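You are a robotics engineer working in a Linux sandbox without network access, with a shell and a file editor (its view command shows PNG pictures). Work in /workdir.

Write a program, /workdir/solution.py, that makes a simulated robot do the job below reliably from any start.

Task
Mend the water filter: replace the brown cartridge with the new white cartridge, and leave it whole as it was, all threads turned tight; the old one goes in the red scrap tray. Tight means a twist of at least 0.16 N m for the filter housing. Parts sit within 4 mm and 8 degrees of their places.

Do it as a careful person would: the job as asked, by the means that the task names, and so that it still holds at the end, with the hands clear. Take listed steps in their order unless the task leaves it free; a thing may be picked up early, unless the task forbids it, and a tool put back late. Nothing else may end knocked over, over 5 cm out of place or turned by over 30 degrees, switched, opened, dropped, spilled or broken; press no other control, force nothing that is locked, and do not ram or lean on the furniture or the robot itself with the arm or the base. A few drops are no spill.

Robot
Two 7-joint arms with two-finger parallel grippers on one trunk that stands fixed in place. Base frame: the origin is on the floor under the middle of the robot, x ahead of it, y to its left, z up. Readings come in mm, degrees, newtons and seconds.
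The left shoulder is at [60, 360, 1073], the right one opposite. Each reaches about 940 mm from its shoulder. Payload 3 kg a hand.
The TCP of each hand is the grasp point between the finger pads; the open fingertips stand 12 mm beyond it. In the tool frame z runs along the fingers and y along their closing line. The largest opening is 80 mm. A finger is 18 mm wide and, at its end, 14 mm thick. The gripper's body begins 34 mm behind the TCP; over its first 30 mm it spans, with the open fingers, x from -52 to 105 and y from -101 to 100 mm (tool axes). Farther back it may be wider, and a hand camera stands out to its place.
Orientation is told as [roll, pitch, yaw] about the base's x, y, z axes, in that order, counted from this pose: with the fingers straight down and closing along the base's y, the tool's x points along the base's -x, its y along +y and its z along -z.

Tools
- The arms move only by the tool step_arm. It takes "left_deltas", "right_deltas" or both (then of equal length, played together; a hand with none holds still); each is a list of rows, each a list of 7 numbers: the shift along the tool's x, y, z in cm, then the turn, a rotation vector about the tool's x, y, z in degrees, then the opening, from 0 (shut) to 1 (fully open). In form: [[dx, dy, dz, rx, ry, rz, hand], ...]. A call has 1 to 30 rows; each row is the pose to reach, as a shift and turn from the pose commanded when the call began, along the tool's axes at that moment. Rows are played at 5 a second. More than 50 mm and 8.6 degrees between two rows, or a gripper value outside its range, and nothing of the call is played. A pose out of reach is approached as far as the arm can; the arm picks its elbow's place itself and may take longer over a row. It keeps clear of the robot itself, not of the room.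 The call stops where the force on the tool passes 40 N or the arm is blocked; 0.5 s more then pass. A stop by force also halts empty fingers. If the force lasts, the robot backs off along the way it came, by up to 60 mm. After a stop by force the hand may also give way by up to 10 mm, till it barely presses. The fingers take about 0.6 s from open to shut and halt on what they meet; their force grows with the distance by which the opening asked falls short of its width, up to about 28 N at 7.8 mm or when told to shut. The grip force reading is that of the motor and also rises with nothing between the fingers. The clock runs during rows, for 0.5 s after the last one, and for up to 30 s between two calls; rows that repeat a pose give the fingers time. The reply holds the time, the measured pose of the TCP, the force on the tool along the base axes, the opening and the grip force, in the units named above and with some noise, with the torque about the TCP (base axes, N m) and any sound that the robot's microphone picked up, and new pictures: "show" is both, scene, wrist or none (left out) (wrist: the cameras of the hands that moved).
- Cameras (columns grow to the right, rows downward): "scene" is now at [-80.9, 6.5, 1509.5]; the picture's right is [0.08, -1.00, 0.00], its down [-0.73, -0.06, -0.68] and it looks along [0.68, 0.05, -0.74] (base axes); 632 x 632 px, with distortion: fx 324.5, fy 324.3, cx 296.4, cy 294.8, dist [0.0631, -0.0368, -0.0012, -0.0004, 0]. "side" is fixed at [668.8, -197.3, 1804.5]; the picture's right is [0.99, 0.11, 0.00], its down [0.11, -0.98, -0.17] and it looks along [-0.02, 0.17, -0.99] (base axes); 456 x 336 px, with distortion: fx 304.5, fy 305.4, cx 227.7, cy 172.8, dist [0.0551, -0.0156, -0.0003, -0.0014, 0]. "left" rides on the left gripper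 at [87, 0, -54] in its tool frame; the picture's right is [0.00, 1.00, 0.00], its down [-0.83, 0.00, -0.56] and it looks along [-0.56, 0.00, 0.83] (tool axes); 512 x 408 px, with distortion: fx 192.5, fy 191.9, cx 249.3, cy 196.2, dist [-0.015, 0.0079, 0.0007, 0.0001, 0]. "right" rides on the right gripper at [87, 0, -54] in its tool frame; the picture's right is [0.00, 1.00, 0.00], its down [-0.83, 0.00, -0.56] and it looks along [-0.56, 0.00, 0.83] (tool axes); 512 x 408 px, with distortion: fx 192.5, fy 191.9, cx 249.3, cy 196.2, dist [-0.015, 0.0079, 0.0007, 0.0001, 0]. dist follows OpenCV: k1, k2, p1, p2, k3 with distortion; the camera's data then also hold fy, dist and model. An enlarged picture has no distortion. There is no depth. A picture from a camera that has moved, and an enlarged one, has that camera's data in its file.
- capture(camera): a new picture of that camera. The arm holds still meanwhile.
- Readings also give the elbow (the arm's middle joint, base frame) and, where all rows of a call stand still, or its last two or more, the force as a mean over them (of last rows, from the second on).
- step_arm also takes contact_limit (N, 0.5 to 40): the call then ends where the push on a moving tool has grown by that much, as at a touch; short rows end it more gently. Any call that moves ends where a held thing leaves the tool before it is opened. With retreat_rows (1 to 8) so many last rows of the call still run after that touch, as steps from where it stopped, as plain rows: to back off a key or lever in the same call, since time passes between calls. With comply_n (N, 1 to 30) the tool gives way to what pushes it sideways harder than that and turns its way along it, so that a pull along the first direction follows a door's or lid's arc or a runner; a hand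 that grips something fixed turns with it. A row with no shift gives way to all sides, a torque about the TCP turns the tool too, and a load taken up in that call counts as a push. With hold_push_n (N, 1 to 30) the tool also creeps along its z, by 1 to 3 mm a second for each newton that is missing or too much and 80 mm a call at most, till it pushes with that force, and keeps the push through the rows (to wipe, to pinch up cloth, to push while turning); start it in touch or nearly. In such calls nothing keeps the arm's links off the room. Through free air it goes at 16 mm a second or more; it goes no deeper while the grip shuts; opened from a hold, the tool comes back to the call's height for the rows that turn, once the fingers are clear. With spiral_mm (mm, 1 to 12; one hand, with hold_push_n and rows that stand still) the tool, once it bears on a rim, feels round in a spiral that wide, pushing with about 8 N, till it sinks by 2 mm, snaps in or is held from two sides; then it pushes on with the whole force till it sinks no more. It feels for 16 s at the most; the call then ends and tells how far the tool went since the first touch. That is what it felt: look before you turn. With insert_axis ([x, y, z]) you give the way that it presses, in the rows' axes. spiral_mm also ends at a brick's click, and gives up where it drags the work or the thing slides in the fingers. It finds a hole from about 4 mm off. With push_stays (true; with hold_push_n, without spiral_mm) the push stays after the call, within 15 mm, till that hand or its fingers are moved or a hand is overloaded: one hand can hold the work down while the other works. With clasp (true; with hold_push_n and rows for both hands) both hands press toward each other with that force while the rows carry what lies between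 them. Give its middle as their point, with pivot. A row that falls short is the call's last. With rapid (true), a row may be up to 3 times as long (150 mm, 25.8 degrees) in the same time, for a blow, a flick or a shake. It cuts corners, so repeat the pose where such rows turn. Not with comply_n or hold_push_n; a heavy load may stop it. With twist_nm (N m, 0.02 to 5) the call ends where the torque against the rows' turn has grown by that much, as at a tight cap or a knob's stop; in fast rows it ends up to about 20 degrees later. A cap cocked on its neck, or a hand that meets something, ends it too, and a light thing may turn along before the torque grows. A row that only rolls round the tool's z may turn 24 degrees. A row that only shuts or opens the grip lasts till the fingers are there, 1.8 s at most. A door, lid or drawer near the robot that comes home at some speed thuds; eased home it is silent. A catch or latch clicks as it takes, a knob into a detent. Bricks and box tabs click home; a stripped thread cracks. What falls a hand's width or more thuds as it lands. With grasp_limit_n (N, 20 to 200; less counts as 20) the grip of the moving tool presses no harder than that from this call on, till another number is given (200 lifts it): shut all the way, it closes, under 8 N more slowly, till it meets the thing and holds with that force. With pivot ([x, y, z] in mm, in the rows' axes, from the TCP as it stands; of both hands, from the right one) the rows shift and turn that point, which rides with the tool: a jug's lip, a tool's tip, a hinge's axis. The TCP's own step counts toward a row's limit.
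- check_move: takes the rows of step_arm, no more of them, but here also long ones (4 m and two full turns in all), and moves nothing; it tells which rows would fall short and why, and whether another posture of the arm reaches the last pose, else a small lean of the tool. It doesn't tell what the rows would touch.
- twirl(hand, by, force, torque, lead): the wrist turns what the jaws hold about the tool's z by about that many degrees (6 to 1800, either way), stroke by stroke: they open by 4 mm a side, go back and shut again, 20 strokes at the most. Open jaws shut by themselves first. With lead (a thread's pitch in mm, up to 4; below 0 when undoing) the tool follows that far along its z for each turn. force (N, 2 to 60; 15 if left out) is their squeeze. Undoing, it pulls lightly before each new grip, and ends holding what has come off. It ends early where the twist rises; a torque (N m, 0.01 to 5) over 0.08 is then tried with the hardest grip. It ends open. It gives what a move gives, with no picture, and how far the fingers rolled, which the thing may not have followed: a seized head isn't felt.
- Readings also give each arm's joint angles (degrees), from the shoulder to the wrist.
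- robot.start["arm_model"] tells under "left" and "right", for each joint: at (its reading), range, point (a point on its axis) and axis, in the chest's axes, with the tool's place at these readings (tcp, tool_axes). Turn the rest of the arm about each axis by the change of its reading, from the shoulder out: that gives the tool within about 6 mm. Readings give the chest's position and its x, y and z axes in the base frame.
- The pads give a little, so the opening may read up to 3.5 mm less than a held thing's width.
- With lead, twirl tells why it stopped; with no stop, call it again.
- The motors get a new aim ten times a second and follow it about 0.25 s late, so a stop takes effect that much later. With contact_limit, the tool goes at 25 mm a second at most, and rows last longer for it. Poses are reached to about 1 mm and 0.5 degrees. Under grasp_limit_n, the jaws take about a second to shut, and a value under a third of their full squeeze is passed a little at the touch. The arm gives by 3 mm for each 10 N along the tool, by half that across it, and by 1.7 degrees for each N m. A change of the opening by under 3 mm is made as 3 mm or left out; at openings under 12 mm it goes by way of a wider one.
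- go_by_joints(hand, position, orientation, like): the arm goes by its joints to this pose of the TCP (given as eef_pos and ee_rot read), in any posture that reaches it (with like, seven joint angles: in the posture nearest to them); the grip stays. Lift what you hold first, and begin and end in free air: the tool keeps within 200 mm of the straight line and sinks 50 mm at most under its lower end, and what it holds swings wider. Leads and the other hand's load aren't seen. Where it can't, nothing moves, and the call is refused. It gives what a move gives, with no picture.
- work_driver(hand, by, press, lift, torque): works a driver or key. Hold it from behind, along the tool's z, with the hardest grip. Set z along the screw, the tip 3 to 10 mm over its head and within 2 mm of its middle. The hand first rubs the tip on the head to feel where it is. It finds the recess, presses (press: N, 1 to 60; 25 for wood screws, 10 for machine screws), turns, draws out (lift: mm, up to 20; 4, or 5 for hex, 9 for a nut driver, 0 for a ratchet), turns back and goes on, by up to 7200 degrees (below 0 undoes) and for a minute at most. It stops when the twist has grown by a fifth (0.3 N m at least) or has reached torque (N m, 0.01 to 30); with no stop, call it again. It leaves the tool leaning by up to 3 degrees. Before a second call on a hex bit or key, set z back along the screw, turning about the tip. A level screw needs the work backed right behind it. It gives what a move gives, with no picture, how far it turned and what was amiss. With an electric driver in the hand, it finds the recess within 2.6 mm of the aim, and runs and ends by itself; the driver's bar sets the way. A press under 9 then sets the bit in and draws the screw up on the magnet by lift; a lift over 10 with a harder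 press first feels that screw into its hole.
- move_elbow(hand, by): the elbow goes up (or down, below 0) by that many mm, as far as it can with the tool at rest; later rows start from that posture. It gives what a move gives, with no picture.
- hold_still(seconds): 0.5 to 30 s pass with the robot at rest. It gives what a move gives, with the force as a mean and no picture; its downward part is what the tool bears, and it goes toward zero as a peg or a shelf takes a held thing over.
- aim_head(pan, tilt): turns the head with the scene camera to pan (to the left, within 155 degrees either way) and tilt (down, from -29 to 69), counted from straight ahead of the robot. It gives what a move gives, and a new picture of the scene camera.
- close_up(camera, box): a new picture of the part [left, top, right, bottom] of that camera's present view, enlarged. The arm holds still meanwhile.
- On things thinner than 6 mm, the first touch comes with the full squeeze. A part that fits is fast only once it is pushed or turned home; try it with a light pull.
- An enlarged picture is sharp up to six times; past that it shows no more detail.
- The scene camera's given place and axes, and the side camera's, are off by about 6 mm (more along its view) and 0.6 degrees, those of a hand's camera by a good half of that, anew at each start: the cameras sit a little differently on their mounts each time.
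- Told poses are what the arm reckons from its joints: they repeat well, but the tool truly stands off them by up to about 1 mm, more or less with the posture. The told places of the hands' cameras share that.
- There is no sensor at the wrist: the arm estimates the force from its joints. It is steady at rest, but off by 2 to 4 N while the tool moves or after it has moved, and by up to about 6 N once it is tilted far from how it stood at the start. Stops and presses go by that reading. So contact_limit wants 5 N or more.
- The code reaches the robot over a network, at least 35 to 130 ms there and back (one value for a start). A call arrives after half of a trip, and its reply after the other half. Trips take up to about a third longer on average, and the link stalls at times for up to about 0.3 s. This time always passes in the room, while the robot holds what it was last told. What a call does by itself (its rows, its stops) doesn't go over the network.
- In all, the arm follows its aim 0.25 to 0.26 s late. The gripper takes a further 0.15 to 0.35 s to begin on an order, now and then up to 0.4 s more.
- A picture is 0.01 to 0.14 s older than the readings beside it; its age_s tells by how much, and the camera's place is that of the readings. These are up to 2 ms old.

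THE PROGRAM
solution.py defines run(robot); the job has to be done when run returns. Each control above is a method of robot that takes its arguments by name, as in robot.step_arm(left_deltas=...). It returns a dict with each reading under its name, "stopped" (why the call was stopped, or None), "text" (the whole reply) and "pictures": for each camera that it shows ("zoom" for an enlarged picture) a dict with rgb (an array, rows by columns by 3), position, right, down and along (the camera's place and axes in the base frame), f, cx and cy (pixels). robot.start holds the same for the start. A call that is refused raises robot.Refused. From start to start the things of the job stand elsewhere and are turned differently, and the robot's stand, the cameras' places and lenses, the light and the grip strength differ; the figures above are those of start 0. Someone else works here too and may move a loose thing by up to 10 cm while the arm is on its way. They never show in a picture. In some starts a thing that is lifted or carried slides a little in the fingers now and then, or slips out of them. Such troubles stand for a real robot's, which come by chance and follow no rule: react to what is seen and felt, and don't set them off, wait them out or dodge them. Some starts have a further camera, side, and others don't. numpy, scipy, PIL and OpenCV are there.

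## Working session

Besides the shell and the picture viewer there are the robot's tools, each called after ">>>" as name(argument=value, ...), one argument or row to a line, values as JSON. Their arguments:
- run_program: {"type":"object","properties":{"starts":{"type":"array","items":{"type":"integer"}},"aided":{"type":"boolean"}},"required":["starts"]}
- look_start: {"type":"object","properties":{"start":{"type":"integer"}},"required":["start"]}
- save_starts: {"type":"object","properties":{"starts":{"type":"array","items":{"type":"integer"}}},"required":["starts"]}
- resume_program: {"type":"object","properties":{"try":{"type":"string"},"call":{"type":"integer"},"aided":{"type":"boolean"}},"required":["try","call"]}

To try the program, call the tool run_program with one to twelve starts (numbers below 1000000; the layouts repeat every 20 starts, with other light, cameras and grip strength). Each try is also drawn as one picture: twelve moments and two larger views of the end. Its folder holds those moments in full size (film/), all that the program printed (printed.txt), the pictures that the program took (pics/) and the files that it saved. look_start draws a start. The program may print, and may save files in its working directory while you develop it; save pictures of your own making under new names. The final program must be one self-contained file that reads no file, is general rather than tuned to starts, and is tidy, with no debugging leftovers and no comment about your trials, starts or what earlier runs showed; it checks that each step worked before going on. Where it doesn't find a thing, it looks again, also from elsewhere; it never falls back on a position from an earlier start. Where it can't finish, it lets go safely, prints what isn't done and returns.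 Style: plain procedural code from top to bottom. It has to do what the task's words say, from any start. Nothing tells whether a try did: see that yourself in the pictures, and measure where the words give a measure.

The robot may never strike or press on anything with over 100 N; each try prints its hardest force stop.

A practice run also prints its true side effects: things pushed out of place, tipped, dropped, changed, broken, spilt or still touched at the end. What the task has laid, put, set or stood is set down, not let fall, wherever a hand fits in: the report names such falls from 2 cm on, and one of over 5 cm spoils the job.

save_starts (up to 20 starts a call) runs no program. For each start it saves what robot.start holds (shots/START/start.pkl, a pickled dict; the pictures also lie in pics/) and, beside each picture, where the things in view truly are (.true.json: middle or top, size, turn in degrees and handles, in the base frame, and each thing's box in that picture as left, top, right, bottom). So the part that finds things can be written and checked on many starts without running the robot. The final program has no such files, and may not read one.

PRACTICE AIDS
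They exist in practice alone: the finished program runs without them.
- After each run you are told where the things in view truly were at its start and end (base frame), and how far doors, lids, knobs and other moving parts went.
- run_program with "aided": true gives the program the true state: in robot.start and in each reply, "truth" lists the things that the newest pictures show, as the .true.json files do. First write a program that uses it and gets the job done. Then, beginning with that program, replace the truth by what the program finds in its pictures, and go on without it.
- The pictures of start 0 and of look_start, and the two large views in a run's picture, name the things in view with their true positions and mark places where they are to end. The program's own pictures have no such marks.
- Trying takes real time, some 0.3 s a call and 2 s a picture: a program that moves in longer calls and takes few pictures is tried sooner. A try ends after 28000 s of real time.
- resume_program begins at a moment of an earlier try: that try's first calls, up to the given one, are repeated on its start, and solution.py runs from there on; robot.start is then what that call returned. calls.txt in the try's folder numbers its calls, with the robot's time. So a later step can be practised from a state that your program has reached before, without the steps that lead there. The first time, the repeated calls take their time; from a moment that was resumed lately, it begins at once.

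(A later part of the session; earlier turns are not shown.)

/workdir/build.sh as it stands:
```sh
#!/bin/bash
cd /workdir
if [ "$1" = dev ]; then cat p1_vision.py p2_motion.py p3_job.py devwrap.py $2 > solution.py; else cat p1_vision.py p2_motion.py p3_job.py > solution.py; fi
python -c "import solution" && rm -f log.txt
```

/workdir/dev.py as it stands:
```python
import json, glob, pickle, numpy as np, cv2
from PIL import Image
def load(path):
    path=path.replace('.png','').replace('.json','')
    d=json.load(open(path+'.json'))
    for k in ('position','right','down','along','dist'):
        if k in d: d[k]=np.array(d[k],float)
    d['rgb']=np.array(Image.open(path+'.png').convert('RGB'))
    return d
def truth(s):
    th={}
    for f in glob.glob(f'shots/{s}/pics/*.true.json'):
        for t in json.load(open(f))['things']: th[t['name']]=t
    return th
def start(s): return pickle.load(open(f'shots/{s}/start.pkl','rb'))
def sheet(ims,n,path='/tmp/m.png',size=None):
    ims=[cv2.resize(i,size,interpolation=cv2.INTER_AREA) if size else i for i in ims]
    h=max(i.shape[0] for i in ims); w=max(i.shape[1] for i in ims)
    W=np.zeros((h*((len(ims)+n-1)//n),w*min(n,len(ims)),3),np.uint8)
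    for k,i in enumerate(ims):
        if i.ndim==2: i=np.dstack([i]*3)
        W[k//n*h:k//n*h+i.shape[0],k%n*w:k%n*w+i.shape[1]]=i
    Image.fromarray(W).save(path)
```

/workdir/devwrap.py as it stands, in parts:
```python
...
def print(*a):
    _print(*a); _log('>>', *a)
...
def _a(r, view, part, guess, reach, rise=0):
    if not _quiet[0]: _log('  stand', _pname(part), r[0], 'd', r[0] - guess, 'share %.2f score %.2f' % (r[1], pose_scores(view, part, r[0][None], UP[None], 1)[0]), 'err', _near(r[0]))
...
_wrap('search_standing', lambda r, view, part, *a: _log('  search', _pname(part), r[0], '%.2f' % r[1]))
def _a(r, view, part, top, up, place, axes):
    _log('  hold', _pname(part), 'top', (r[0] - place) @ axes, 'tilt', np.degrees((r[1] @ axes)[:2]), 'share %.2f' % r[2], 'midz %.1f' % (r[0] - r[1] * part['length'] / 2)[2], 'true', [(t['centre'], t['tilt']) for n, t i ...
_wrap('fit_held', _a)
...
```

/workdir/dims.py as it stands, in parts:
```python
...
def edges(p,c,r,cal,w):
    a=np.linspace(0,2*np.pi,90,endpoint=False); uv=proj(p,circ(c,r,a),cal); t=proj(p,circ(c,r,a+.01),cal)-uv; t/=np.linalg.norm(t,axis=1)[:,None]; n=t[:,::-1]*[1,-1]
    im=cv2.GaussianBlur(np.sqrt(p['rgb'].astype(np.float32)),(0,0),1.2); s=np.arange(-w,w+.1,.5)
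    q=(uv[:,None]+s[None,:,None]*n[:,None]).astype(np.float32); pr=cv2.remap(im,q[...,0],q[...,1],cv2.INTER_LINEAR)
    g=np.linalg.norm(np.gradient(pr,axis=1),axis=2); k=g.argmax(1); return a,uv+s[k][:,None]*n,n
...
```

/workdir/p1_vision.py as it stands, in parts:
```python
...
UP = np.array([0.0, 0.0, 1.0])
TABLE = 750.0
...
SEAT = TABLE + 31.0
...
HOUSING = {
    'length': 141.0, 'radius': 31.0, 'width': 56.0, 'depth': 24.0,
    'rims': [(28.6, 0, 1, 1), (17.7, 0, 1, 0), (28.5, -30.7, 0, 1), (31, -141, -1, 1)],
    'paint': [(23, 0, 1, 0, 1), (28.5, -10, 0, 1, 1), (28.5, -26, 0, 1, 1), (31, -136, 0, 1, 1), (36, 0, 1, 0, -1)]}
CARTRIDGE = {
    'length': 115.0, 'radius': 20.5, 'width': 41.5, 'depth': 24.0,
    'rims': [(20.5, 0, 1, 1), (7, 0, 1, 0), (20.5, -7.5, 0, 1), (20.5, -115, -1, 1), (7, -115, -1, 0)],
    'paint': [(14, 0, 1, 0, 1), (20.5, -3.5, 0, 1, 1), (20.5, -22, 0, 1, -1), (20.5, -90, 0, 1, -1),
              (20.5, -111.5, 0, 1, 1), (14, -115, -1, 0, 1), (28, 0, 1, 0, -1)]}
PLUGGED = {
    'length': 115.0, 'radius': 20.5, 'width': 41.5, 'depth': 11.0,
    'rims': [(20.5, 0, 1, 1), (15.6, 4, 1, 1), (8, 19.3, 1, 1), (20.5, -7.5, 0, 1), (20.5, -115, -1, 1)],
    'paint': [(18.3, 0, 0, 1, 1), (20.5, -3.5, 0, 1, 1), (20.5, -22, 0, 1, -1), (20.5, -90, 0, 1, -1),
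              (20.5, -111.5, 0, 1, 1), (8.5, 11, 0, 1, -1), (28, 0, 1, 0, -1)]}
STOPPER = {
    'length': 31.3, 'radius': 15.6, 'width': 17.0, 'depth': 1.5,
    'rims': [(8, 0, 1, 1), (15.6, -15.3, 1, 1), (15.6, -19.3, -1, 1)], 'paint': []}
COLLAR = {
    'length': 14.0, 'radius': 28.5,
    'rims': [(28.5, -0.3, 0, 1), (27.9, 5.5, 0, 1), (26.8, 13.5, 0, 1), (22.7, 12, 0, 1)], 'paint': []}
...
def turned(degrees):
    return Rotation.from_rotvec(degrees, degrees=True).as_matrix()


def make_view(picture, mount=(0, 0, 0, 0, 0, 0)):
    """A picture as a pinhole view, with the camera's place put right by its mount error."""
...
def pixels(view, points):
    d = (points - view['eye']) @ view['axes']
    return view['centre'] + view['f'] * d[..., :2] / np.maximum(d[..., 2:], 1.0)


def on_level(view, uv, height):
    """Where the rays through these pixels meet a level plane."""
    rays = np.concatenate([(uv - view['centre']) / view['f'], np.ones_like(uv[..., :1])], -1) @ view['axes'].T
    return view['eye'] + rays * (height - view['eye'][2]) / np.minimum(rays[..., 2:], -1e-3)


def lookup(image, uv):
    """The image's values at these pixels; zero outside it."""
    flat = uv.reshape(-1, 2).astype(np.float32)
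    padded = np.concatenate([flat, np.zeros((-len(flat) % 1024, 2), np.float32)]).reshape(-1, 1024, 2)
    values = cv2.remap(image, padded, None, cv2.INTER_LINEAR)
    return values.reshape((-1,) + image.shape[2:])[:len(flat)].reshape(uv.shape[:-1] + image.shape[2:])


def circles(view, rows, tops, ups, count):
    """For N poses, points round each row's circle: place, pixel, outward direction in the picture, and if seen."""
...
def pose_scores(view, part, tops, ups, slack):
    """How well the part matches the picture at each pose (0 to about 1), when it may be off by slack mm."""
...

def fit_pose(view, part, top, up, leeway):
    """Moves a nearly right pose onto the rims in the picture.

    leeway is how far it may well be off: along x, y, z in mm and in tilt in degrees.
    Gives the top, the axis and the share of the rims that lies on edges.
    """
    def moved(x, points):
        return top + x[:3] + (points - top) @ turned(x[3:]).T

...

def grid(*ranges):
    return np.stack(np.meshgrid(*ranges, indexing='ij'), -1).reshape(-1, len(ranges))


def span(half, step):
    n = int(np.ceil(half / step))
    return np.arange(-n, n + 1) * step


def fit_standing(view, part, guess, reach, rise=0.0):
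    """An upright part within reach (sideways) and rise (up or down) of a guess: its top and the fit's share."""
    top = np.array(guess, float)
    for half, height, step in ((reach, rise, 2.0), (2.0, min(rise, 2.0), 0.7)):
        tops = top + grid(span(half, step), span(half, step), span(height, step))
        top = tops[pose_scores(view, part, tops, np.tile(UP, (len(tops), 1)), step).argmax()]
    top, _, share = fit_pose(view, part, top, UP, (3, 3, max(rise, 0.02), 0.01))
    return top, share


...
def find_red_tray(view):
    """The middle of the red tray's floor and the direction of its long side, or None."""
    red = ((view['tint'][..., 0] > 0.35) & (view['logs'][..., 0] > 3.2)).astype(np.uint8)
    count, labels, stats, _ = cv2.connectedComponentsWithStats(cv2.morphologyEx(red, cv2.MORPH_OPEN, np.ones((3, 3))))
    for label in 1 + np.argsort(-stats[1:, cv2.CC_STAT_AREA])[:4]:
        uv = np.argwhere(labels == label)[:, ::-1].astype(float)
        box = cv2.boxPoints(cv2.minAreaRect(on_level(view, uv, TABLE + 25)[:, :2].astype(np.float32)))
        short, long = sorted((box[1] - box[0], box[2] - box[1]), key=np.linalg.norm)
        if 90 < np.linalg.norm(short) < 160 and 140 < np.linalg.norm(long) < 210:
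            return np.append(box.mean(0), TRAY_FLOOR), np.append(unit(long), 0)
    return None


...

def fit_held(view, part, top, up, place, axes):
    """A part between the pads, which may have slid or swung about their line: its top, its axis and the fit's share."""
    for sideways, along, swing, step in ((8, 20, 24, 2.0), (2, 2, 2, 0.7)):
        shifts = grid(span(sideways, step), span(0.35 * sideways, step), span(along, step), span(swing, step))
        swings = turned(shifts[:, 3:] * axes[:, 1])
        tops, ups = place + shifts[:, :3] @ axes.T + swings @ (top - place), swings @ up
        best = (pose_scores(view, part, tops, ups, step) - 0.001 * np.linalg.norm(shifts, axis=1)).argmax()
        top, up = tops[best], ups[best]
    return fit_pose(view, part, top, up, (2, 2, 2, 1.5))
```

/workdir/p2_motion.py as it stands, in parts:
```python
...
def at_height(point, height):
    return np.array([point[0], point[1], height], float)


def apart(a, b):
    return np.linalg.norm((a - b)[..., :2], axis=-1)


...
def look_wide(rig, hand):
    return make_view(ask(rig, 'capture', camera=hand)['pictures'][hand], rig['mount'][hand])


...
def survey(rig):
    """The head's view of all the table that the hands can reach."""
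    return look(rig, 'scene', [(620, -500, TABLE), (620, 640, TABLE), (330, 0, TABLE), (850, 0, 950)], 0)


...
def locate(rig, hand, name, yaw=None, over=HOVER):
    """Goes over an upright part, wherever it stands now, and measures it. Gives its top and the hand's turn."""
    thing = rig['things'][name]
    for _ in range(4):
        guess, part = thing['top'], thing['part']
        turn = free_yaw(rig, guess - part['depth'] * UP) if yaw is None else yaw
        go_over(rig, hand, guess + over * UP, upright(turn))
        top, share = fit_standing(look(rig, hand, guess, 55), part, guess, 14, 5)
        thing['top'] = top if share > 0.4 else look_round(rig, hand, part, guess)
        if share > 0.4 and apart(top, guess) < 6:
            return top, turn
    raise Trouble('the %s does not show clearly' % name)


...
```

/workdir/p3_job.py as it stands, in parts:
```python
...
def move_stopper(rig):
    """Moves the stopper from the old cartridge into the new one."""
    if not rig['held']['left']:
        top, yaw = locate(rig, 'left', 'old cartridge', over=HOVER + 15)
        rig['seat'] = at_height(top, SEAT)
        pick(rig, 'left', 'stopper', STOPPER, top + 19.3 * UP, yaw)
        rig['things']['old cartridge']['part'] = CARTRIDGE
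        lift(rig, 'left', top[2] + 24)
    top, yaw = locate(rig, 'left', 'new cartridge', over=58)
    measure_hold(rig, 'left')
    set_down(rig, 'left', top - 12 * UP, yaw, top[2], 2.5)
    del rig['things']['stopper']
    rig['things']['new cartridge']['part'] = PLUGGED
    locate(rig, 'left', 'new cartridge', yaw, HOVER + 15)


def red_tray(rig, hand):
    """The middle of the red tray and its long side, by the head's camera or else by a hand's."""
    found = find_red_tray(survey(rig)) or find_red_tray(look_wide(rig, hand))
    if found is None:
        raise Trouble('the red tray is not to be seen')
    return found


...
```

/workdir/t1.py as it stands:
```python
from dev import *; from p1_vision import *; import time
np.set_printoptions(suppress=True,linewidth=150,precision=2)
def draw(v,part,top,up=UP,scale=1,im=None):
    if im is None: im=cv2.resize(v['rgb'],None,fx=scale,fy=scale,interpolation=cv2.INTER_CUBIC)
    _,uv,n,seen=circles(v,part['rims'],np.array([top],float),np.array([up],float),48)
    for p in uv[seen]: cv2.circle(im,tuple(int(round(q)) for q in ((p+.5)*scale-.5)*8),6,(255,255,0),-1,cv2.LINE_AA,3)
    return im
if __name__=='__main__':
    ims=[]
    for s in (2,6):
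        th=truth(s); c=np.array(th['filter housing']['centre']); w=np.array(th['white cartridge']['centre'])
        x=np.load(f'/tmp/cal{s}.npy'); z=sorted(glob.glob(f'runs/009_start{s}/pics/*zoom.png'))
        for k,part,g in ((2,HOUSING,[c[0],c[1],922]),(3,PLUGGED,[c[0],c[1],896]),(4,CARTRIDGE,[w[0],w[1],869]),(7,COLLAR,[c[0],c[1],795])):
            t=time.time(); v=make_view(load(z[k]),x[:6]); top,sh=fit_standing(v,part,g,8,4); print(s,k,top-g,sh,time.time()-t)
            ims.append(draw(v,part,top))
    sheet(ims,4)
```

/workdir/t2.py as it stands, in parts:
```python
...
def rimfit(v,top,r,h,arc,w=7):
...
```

View /workdir/runs/012_start0/film.png

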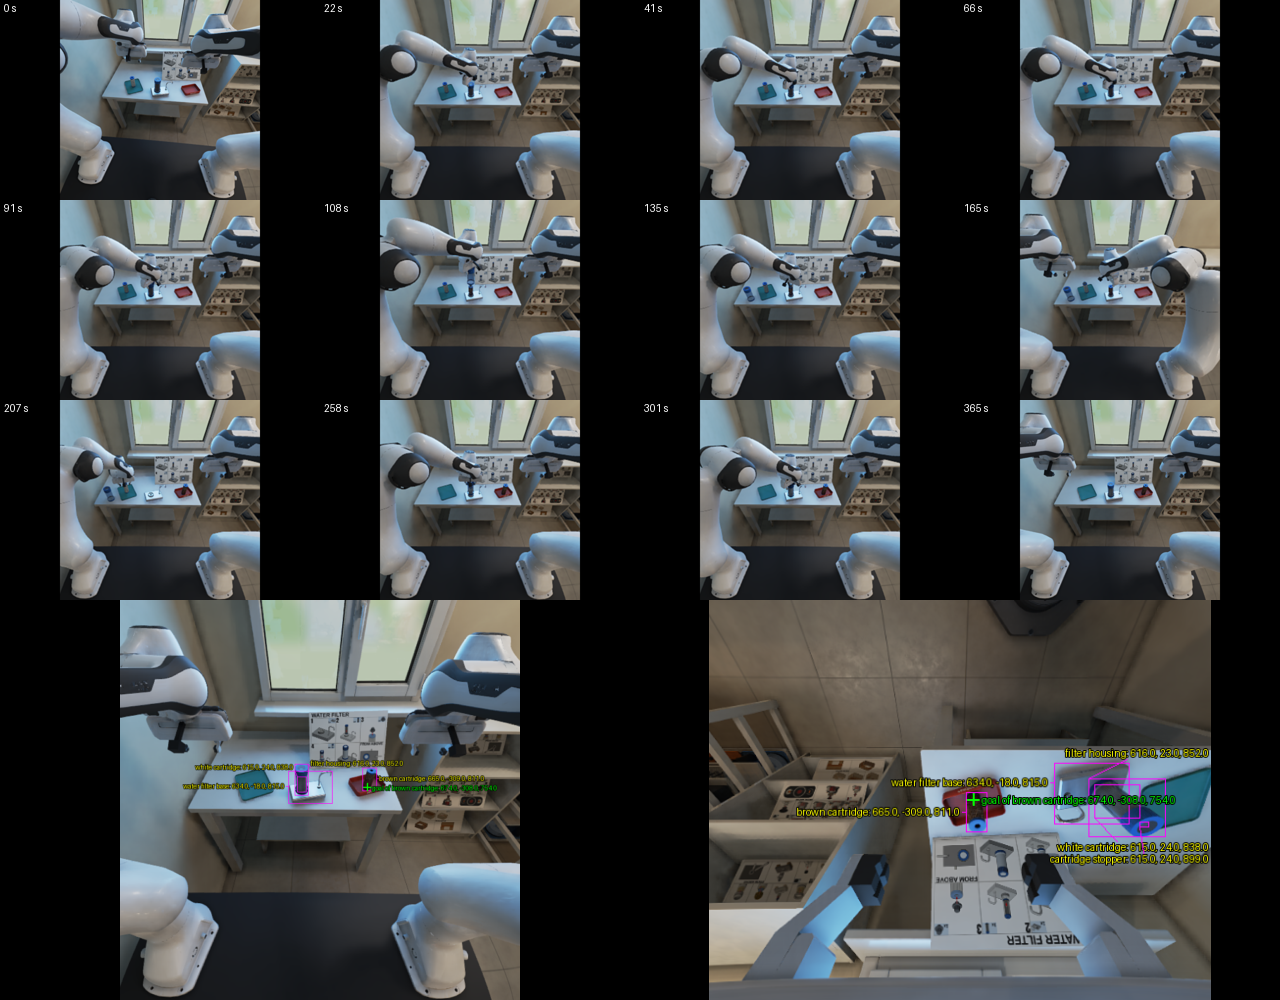

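```bash
cd /workdir; cat > t7.py <<'EOF'
from t1 import *
import sys,re
def mounts(run):
    f=sorted(glob.glob(run+'/rig_*.pkl'))[-1]; return pickle.load(open(f,'rb'))[0]
def toolpose(rig,hand,pic):
    L=rig['lens'][hand]; v=make_view(pic); axes=v['axes']@L['axes'].T; return v['eye']-axes@L['eye'],axes
PARTS=dict(HOUSING=HOUSING,CARTRIDGE=CARTRIDGE,PLUGGED=PLUGGED,STOPPER=STOPPER,COLLAR=COLLAR)
def holds(run):
    rig=mounts(run)
    for l in open(run+'/log.txt'):
        m=re.match(r'\[(\d+)\]\s+hold (\w+)',l)
        if m:
            n=int(m[1]); part=PARTS[m[2]]; hand='right' if m[2]=='CARTRIDGE' else 'left'
            pic=load(f'{run}/pics/{n:03d}_zoom.png'); place,axes=toolpose(rig,hand,pic)
            yield n,m[2],part,make_view(pic,rig['mount'][hand]),place,axes
if __name__=='__main__':
    ims=[]
    for n,name,part,v,place,axes in holds(sys.argv[1]):
        top,up,sh=fit_held(v,part,place+part['depth']*UP,UP,place,axes)
        print(n,name,(top-place)@axes,np.degrees(up@axes)[:2],'%.2f'%sh)
        if n in map(int,sys.argv[2:]): ims.append(draw(v,part,top,up,scale=1.3))
    sheet(ims,3)
EOF
python t7.py runs/012_start0 96 102 151 154 176 126
```

```text
Traceback (most recent call last):
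  File "/workdir/t7.py", line 18, in <module>
    for n,name,part,v,place,axes in holds(sys.argv[1]):
                                    ~~~~~^^^^^^^^^^^^^
  File "/workdir/t7.py", line 14, in holds
    pic=load(f'{run}/pics/{n:03d}_zoom.png'); place,axes=toolpose(rig,hand,pic)
  File "/workdir/dev.py", line 5, in load
    d=json.load(open(path+'.json'))
                ~~~~^^^^^^^^^^^^^^
FileNotFoundError: [Errno 2] No such file or directory: 'runs/012_start0/pics/071_zoom.json'
```

View /tmp/m.png

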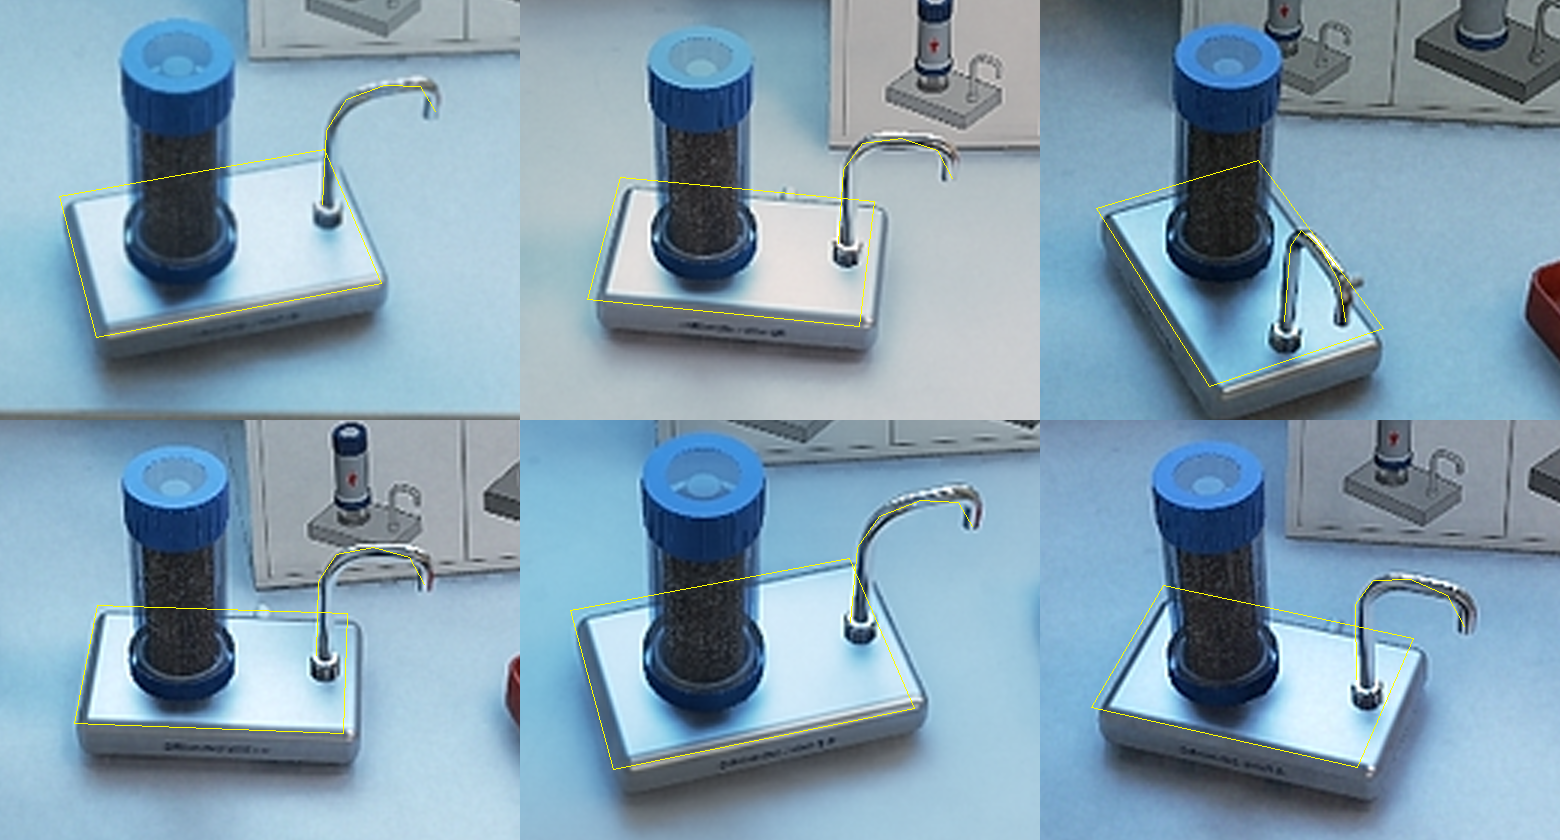

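```bash
cd /workdir; ls runs/012_start0/pics | grep png | tr '\n' ' '; sed -n '1,4p;69,73p' runs/012_start0/calls.txt | cut -c1-150
```

```text
000_left.png 000_right.png 000_scene.png 000_side.png 001_scene.png 002_zoom.png 006_zoom.png 008_zoom.png 010_zoom.png 012_zoom.png 015_zoom.png 017_zoom.png 029_zoom.png 087_zoom.png 088_zoom.png 092_zoom.png 095_zoom.png 104_zoom.png 108_zoom.png 117_zoom.png 120_zoom.png 122_zoom.png 123_zoom.png 131_zoom.png 135_zoom.png 137_zoom.png 139_zoom.png 142_zoom.png 144_zoom.png 151_zoom.png 152_zoom.png 155_zoom.png 156_zoom.png 164_zoom.png 168_zoom.png 179_zoom.png 181_zoom.png 182_zoom.png 191_zoom.png 195_zoom.png 202_zoom.png 206_zoom.png 207_zoom.png 218_zoom.png 300_zoom.png 1 1.3 s aim_head
2 1.5 s close_up
3 5.5 s step_arm
4 7.8 s step_arm
69 104.0 s step_arm
70 106.5 s step_arm
71 106.6 s close_up
72 107.6 s close_up
73 111.1 s step_arm
```

```bash
cd /workdir; python - <<'EOF'
s=open('t7.py').read()
s=s.replace("def holds(run):","""def picmap(run):
    calls=[int(l.split()[0]) for l in open(run+'/calls.txt') if l.split()[-1] in ('close_up','capture','aim_head')]
    files=[f for f in sorted(glob.glob(run+'/pics/*.png'),key=lambda f:int(f.split('/')[-1].split('_')[0])) if '/000_' not in f]
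    return dict(zip(calls,files))
def holds(run):
    pm=picmap(run)""").replace("load(f'{run}/pics/{n:03d}_zoom.png')","load(pm[n])")
open('t7.py','w').write(s)
EOF
python t7.py runs/012_start0 96 102 151 154 176 126
```

```text
71 HOUSING [  0.1    0.44 -23.25] [-0.45  0.05] 0.78
77 HOUSING [  0.23   0.41 -23.39] [-0.34  0.06] 0.93
96 STOPPER [-2.3   0.57  0.65] [-0.01  0.  ] 0.80
102 STOPPER [-2.54  0.55  0.81] [-0.61  0.02] 0.81
126 CARTRIDGE [-13.23  -0.04 -25.77] [-7.01  0.19] 0.62
131 CARTRIDGE [ -0.9    0.2  -23.26] [0.35 0.47] 0.86
151 PLUGGED [-4.3   0.49 -7.81] [-1.13  0.05] 0.60
154 PLUGGED [ -0.87   0.38 -10.69] [ 0.26 -0.03] 0.71
172 HOUSING [ -0.73   0.4  -23.68] [-0.1   0.05] 0.89
176 HOUSING [ -0.92   0.52 -23.48] [-0.38 -0.08] 0.77
```

View /tmp/m.png

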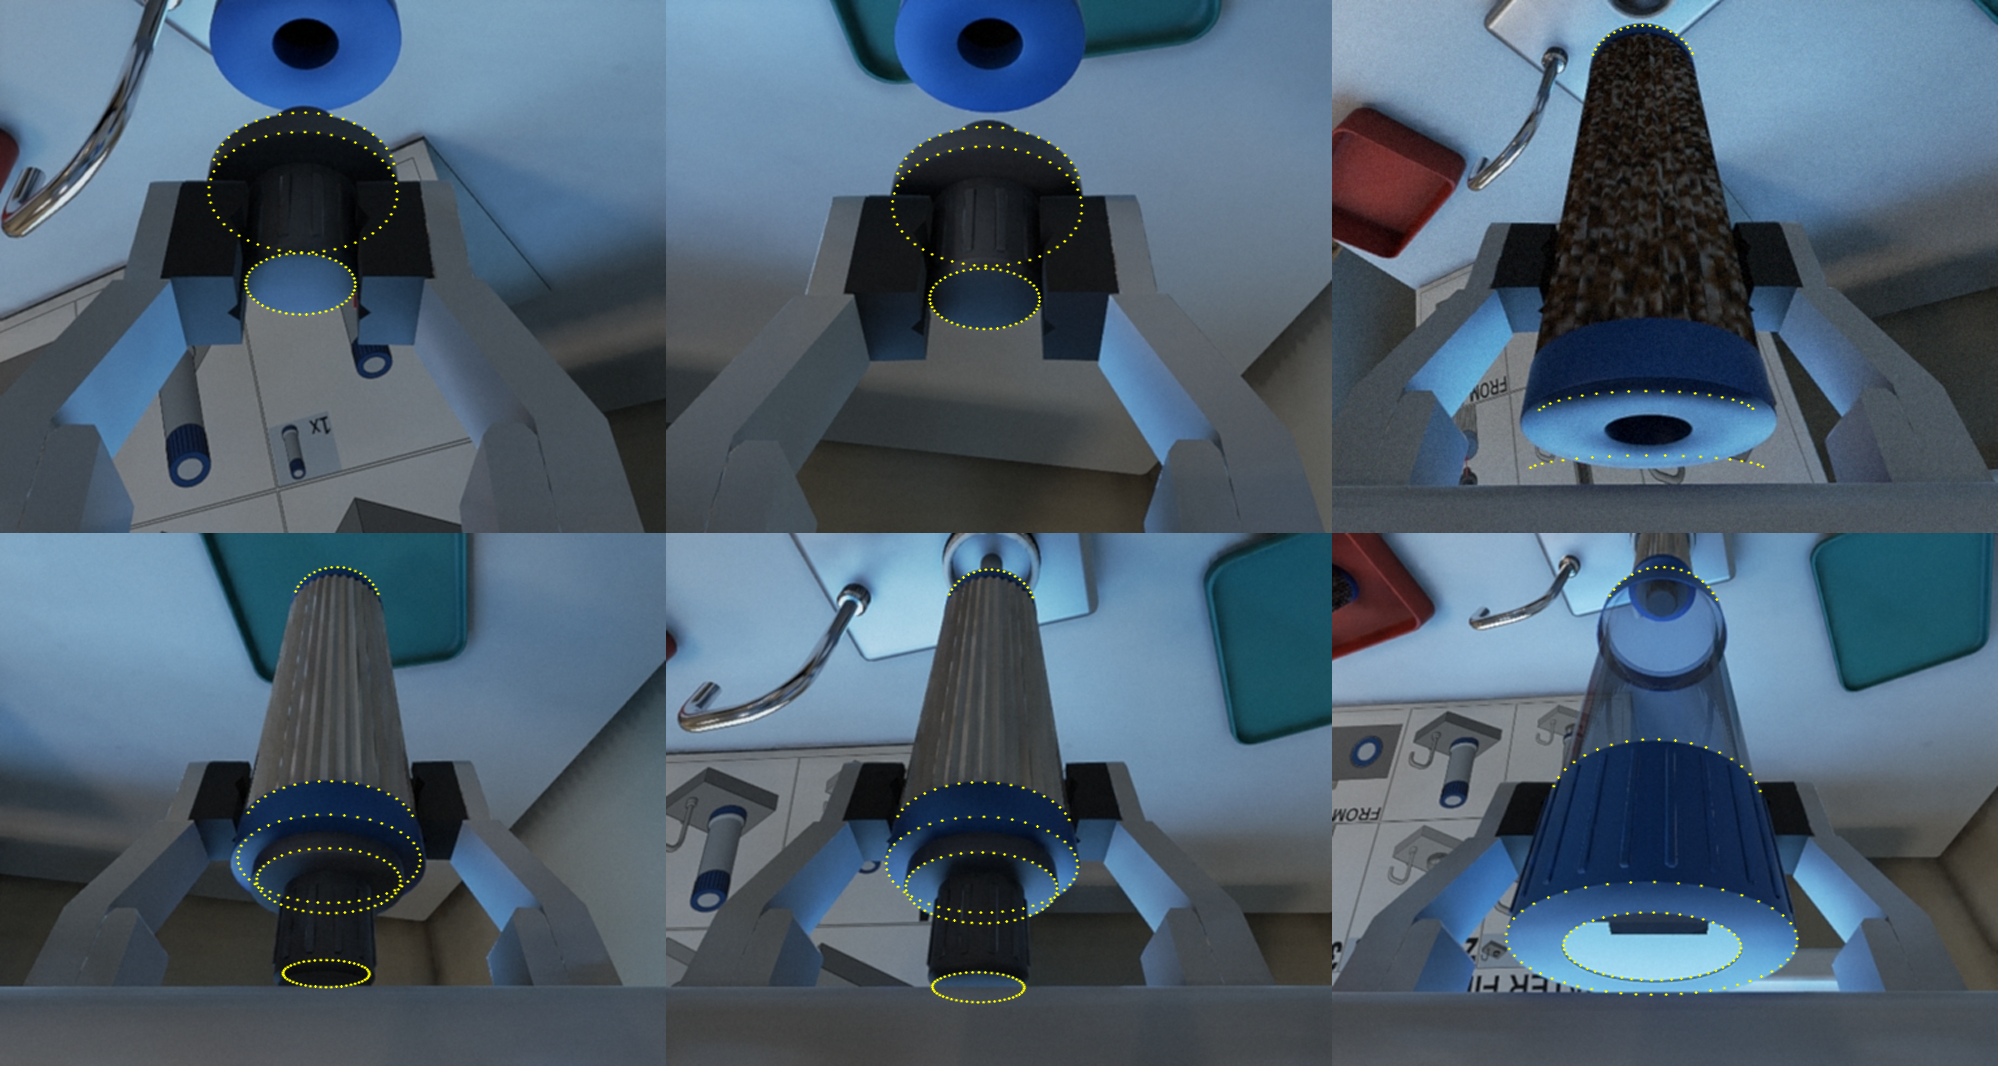

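```bash
cd /workdir; python - <<'EOF'
s=open('p1_vision.py').read()
a=s.index("def fit_pose("); b=s.index("def grid(")
s=s[:a]+'''def fit_pose(view, part, top, up, freedom):
    """Moves a nearly right pose onto the rims in the picture.

    Each row of freedom is a shift (mm) and a turn about the top (degrees) by which the pose may well be off.
    Gives the top, the axis and the share of the rims that lies on edges.
    """
    def moved(x):
        change = x @ freedom
        return top + change[:3], turned(change[3:])

    x, share = np.zeros(len(freedom)), 0.0
    for width in (6.0, 4.0, 2.5):
        origin, turn = moved(x)
        points, uv, normal, seen = circles(view, part['rims'], origin[None], (turn @ up)[None], 72)
        points, uv, normal = points[seen], uv[seen], normal[seen]
        steps = np.arange(-8, 8.1, 0.5)
        profile = lookup(view['logs'], uv[:, None] + steps[None, :, None] * normal[:, None])
        slope = 2 * np.linalg.norm(np.gradient(profile, axis=1), axis=2)
        peak = np.zeros(slope.shape, bool)
        peak[:, 2:-2] = (slope[:, 2:-2] >= slope[:, 1:-3]) & (slope[:, 2:-2] > slope[:, 3:-1])
        best = (peak * np.sqrt(slope) * np.exp(-(steps / width) ** 2)).argmax(1)
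        index = np.arange(len(best))
        good = peak[index, best] & (slope[index, best] > 0.006 + 2.2 * view['grain']) & (profile.min((1, 2)) > 0)
        if good.sum() < 12:
            return top, up, 0.0
        around = np.clip(best[:, None] + np.arange(-2, 3), 0, len(steps) - 1)
        weight = slope[index[:, None], around] ** 4 + 1e-12
        offset = (weight * steps[around]).sum(1) / weight.sum(1)
        found, normal, model = (uv + offset[:, None] * normal)[good], normal[good], (points[good] - origin) @ turn

        def misfit(x):
            origin, turn = moved(x)
            return np.append(((pixels(view, origin + model @ turn.T) - found) * normal).sum(1), 0.7 * x)

        result = least_squares(misfit, x, loss='cauchy', f_scale=0.3 * width, max_nfev=25)
        x = result.x
        share = float((np.abs(result.fun[:-len(x)]) < 1.3).sum() / len(good))
    origin, turn = moved(x)
    return origin, turn @ up, share


'''+s[b:]
s=s.replace("fit_pose(view, part, top, UP, (3, 3, max(rise, 0.02), 0.01))","fit_pose(view, part, top, UP, np.diag([3, 3, rise, 0, 0, 0])[:3])")
a=s.index("def fit_held(")
s=s[:a]+'''def fit_held(view, part, top, up, place, closing):
    """A part between flat pads, which may have slid down or swung about their line: its top, axis and the fit's share."""
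    for slides, swing, step in ((np.arange(-10, 27, 2), 24, 2.0), (span(2, 0.7), 2, 0.7)):
        tries = grid(slides, span(1.4, 0.7), span(swing, step))
        swings = turned(tries[:, 2:] * closing)
        tops, ups = place + swings @ (top - place) - tries[:, :1] * UP + tries[:, 1:2] * closing, swings @ up
        best = (pose_scores(view, part, tops, ups, step) - 0.002 * np.linalg.norm(tries, axis=1)).argmax()
        top, up = tops[best], ups[best]
    freedom = [[*UP, 0, 0, 0], [*closing, 0, 0, 0], [*np.cross(np.radians(closing), top - place), *closing]]
    return fit_pose(view, part, top, up, np.array(freedom))
'''
s=s.replace("on_level(view, uv, TABLE + 25)","on_level(view, uv, TABLE + 19)")
s=s.replace("'rims': [(8, 0, 1, 1), (15.6, -15.3, 1, 1), (15.6, -19.3, -1, 1)]","'rims': [(8.2, 0, 1, 1), (16, -15.3, 0, 1), (16, -19.3, -1, 1)]")
open('p1_vision.py','w').write(s)
s=open('t7.py').read().replace("UP,place,axes)","UP,place,axes[:,1])"); open('t7.py','w').write(s)
s=open('p2_motion.py').read().replace("fit_held(view, part, top, up, place, axes)","fit_held(view, part, top, up, place, axes[:, 1])"); open('p2_motion.py','w').write(s)
s=open('devwrap.py').read().replace("""def _a(r, view, part, top, up, place, axes):
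""","""def _a(r, view, part, top, up, place, y):
    z = -UP; axes = np.column_stack([np.cross(y, z), y, z])
"""); open('devwrap.py','w').write(s)
EOF
python t7.py runs/012_start0 96 102 151 154 176 126; cat > t8.py <<'EOF'
from t7 import *
from t2 import rimfit
for run in sys.argv[1:]:
  for n,name,part,v,place,axes in holds(run):
    if name=='STOPPER':
        top=place+axes@[0,0.5,-1.0]
        for r,h,arc in ((8.2,0,180),(16,-15.3,50),(16,-19.3,65),(6.5,-31,35)): print(n,r,h,*rimfit([v],[top],r,h,arc,w=4))
EOF
python t8.py runs/012_start0
```

```text
71 HOUSING [ -0.11   0.43 -23.25] [-0.27  0.02] 0.88
77 HOUSING [ -0.1    0.38 -23.27] [-0.26  0.  ] 0.95
96 STOPPER [ 0.15  0.61 -1.8 ] [5.38 0.02] 0.67
102 STOPPER [ 0.1   0.66 -1.76] [ 5.11 -0.02] 0.62
126 CARTRIDGE [  0.13   0.13 -23.57] [0.31 0.08] 0.81
131 CARTRIDGE [  0.02   0.18 -23.52] [0.06 0.56] 0.81
151 PLUGGED [  0.08   0.29 -11.04] [0.42 0.11] 0.62
154 PLUGGED [  0.08   0.47 -11.28] [ 0.46 -0.16] 0.65
172 HOUSING [ -0.04   0.52 -23.94] [-0.09 -0.1 ] 0.78
176 HOUSING [ -0.2    0.5  -23.75] [-0.49  0.23] 0.70
96 8.2 0 [ 7.78 -0.36] 0.4164614290086867
96 16 -15.3 [ 15.51 -14.83] 0.18945078341551358
96 16 -19.3 [ 15.28 -18.91] 0.44791583852746764
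96 6.5 -31 [  5.95 -29.65] 0.1816089335795007
102 8.2 0 [ 7.81 -0.41] 0.24366783533133166
102 16 -15.3 [ 16.61 -13.68] 0.613897413451462
102 16 -19.3 [ 15.46 -18.72] 0.27051366297456475
102 6.5 -31 [30.69 -6.59] 1.2227361931769067
```

```bash
cd /workdir; python - <<'EOF'
s=open('p1_vision.py').read()
s=s.replace("'rims': [(8.2, 0, 1, 1), (16, -15.3, 0, 1), (16, -19.3, -1, 1)]","'rims': [(7.8, 0, 1, 1), (15.4, -14.5, 0, 1), (15.4, -18.5, -1, 1)]")
s=s.replace("'length': 31.3, 'radius': 15.6,","'length': 30.5, 'radius': 15.4,")
s=s.replace("(15.6, 4, 1, 1), (8, 19.3, 1, 1)","(15.4, 4, 1, 1), (7.8, 18.7, 1, 1)")
open('p1_vision.py','w').write(s)
s=open('p3_job.py').read()
s=s.replace("top + 19.3 * UP","top + 18.6 * UP")
s=s.replace("find_red_tray(survey(rig)) or find_red_tray(look_wide(rig, hand))","find_red_tray(look_wide(rig, hand)) or find_red_tray(survey(rig))")
open('p3_job.py','w').write(s)
s=open('p2_motion.py').read()
s=s.replace('''    thing = rig['things'][name]
    for _ in range(4):
        guess, part''','''    thing = rig['things'][name]
    if thing.pop('lost', False):
        level = SEAT if apart(thing['top'], rig['seat']) < 30 else TABLE + 2
        thing['top'], thing['up'] = at_height(thing['top'], level + thing['part']['length']), UP
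    for _ in range(4):
        guess, part''')
open('p2_motion.py','w').write(s)
EOF
python t7.py runs/012_start0 96 102 151 154 176 126; ./build.sh dev
cat > lg.sh <<'EOF'
#!/bin/bash
# short digest of a run's log
for d in "$@"; do echo "#### $d"; grep -E ">>|MOVED|LOST|sound|left the tool|mount" $d/log.txt | cut -c1-170
echo -n "  min shares: "; for p in HOUSING CARTRIDGE PLUGGED COLLAR; do echo -n "$p $(grep "stand $p" $d/log.txt | grep -o 'share [0-9.]*' | cut -d' ' -f2 | sort | head -1) "; done; echo
echo -n "  holds: "; grep " hold " $d/log.txt | sed -E 's/.*hold (...).* top \[ *[-0-9.]+ +([-0-9.]+) +([-0-9.]+) *\] tilt \[ *([-0-9.]+).*share ([0-9.]+).*/\1 \3 t\4 s\5;/' | tr '\n' ' '; echo
echo -n "  lag/Tz: "; grep "turn 3 went" $d/log.txt | awk '{l+=3-$5; printf "%.1f/%s ",l,$7}' | tr ' ' '\n' | tail -14 | tr '\n' ' '; echo " n=$(grep -c 'turn 3 went' $d/log.txt)"; done
EOF
chmod +x lg.sh; ./lg.sh runs/012_start0
```

```text
71 HOUSING [ -0.11   0.43 -23.25] [-0.27  0.02] 0.88
77 HOUSING [ -0.1    0.38 -23.27] [-0.26  0.  ] 0.95
96 STOPPER [-0.01  0.64 -0.65] [-0.12  0.02] 0.97
102 STOPPER [ 0.09  0.63 -0.71] [-0.4  -0.02] 0.96
126 CARTRIDGE [  0.13   0.13 -23.57] [0.31 0.08] 0.81
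131 CARTRIDGE [  0.02   0.18 -23.52] [0.06 0.56] 0.81
151 PLUGGED [  0.07   0.34 -11.37] [0.38 0.11] 0.68
154 PLUGGED [  0.08   0.5  -11.37] [ 0.49 -0.16] 0.75
172 HOUSING [ -0.04   0.52 -23.94] [-0.09 -0.1 ] 0.78
176 HOUSING [ -0.2    0.5  -23.75] [-0.49  0.23] 0.70
#### runs/012_start0
[13]   mount [ 3.3 -1.5  2.1  0.1  0.1 -0. ] [615.7  23.  922. ] 0.14 err [-0.3  0. ]
[118]   mount [-0.6 -0.6  8.7  0.  -0.   0. ] [616.7  23.7 896.1] 0.05 err [0.7 0.7]
[258] >> The housing is tight, at a twist of about 0.82 N m.
[263] >> The filter is mended.
  min shares: HOUSING 0.78 CARTRIDGE 0.81 PLUGGED 0.65 COLLAR 0.84 
  holds: HOU -23.2 t-0.4 s0.84; HOU -23.1 t-0.3 s0.93; STO 0.7 t-0.1 s0.82; STO 0.9 t-0.6 s0.81; CAR -23.4 t0.4 s0.89; CAR -23.1 t0.3 s0.86; PLU -7.4 t-1.2 s0.59; PLU -11.1 t0.4 s0.72; HOU -23.5 t-0.2 s0.90; HOU -23.6 t-0.3 s0.77; 
  lag/Tz: -0.1/0.17 0.1/0.04 0.2/0.18 0.1/0.14 0.0/0.20 0.3/0.23 0.1/0.12 0.5/0.25 0.4/0.38 0.3/0.24 0.6/0.34 0.5/0.57 0.7/0.43 1.4/0.89  n=25
```

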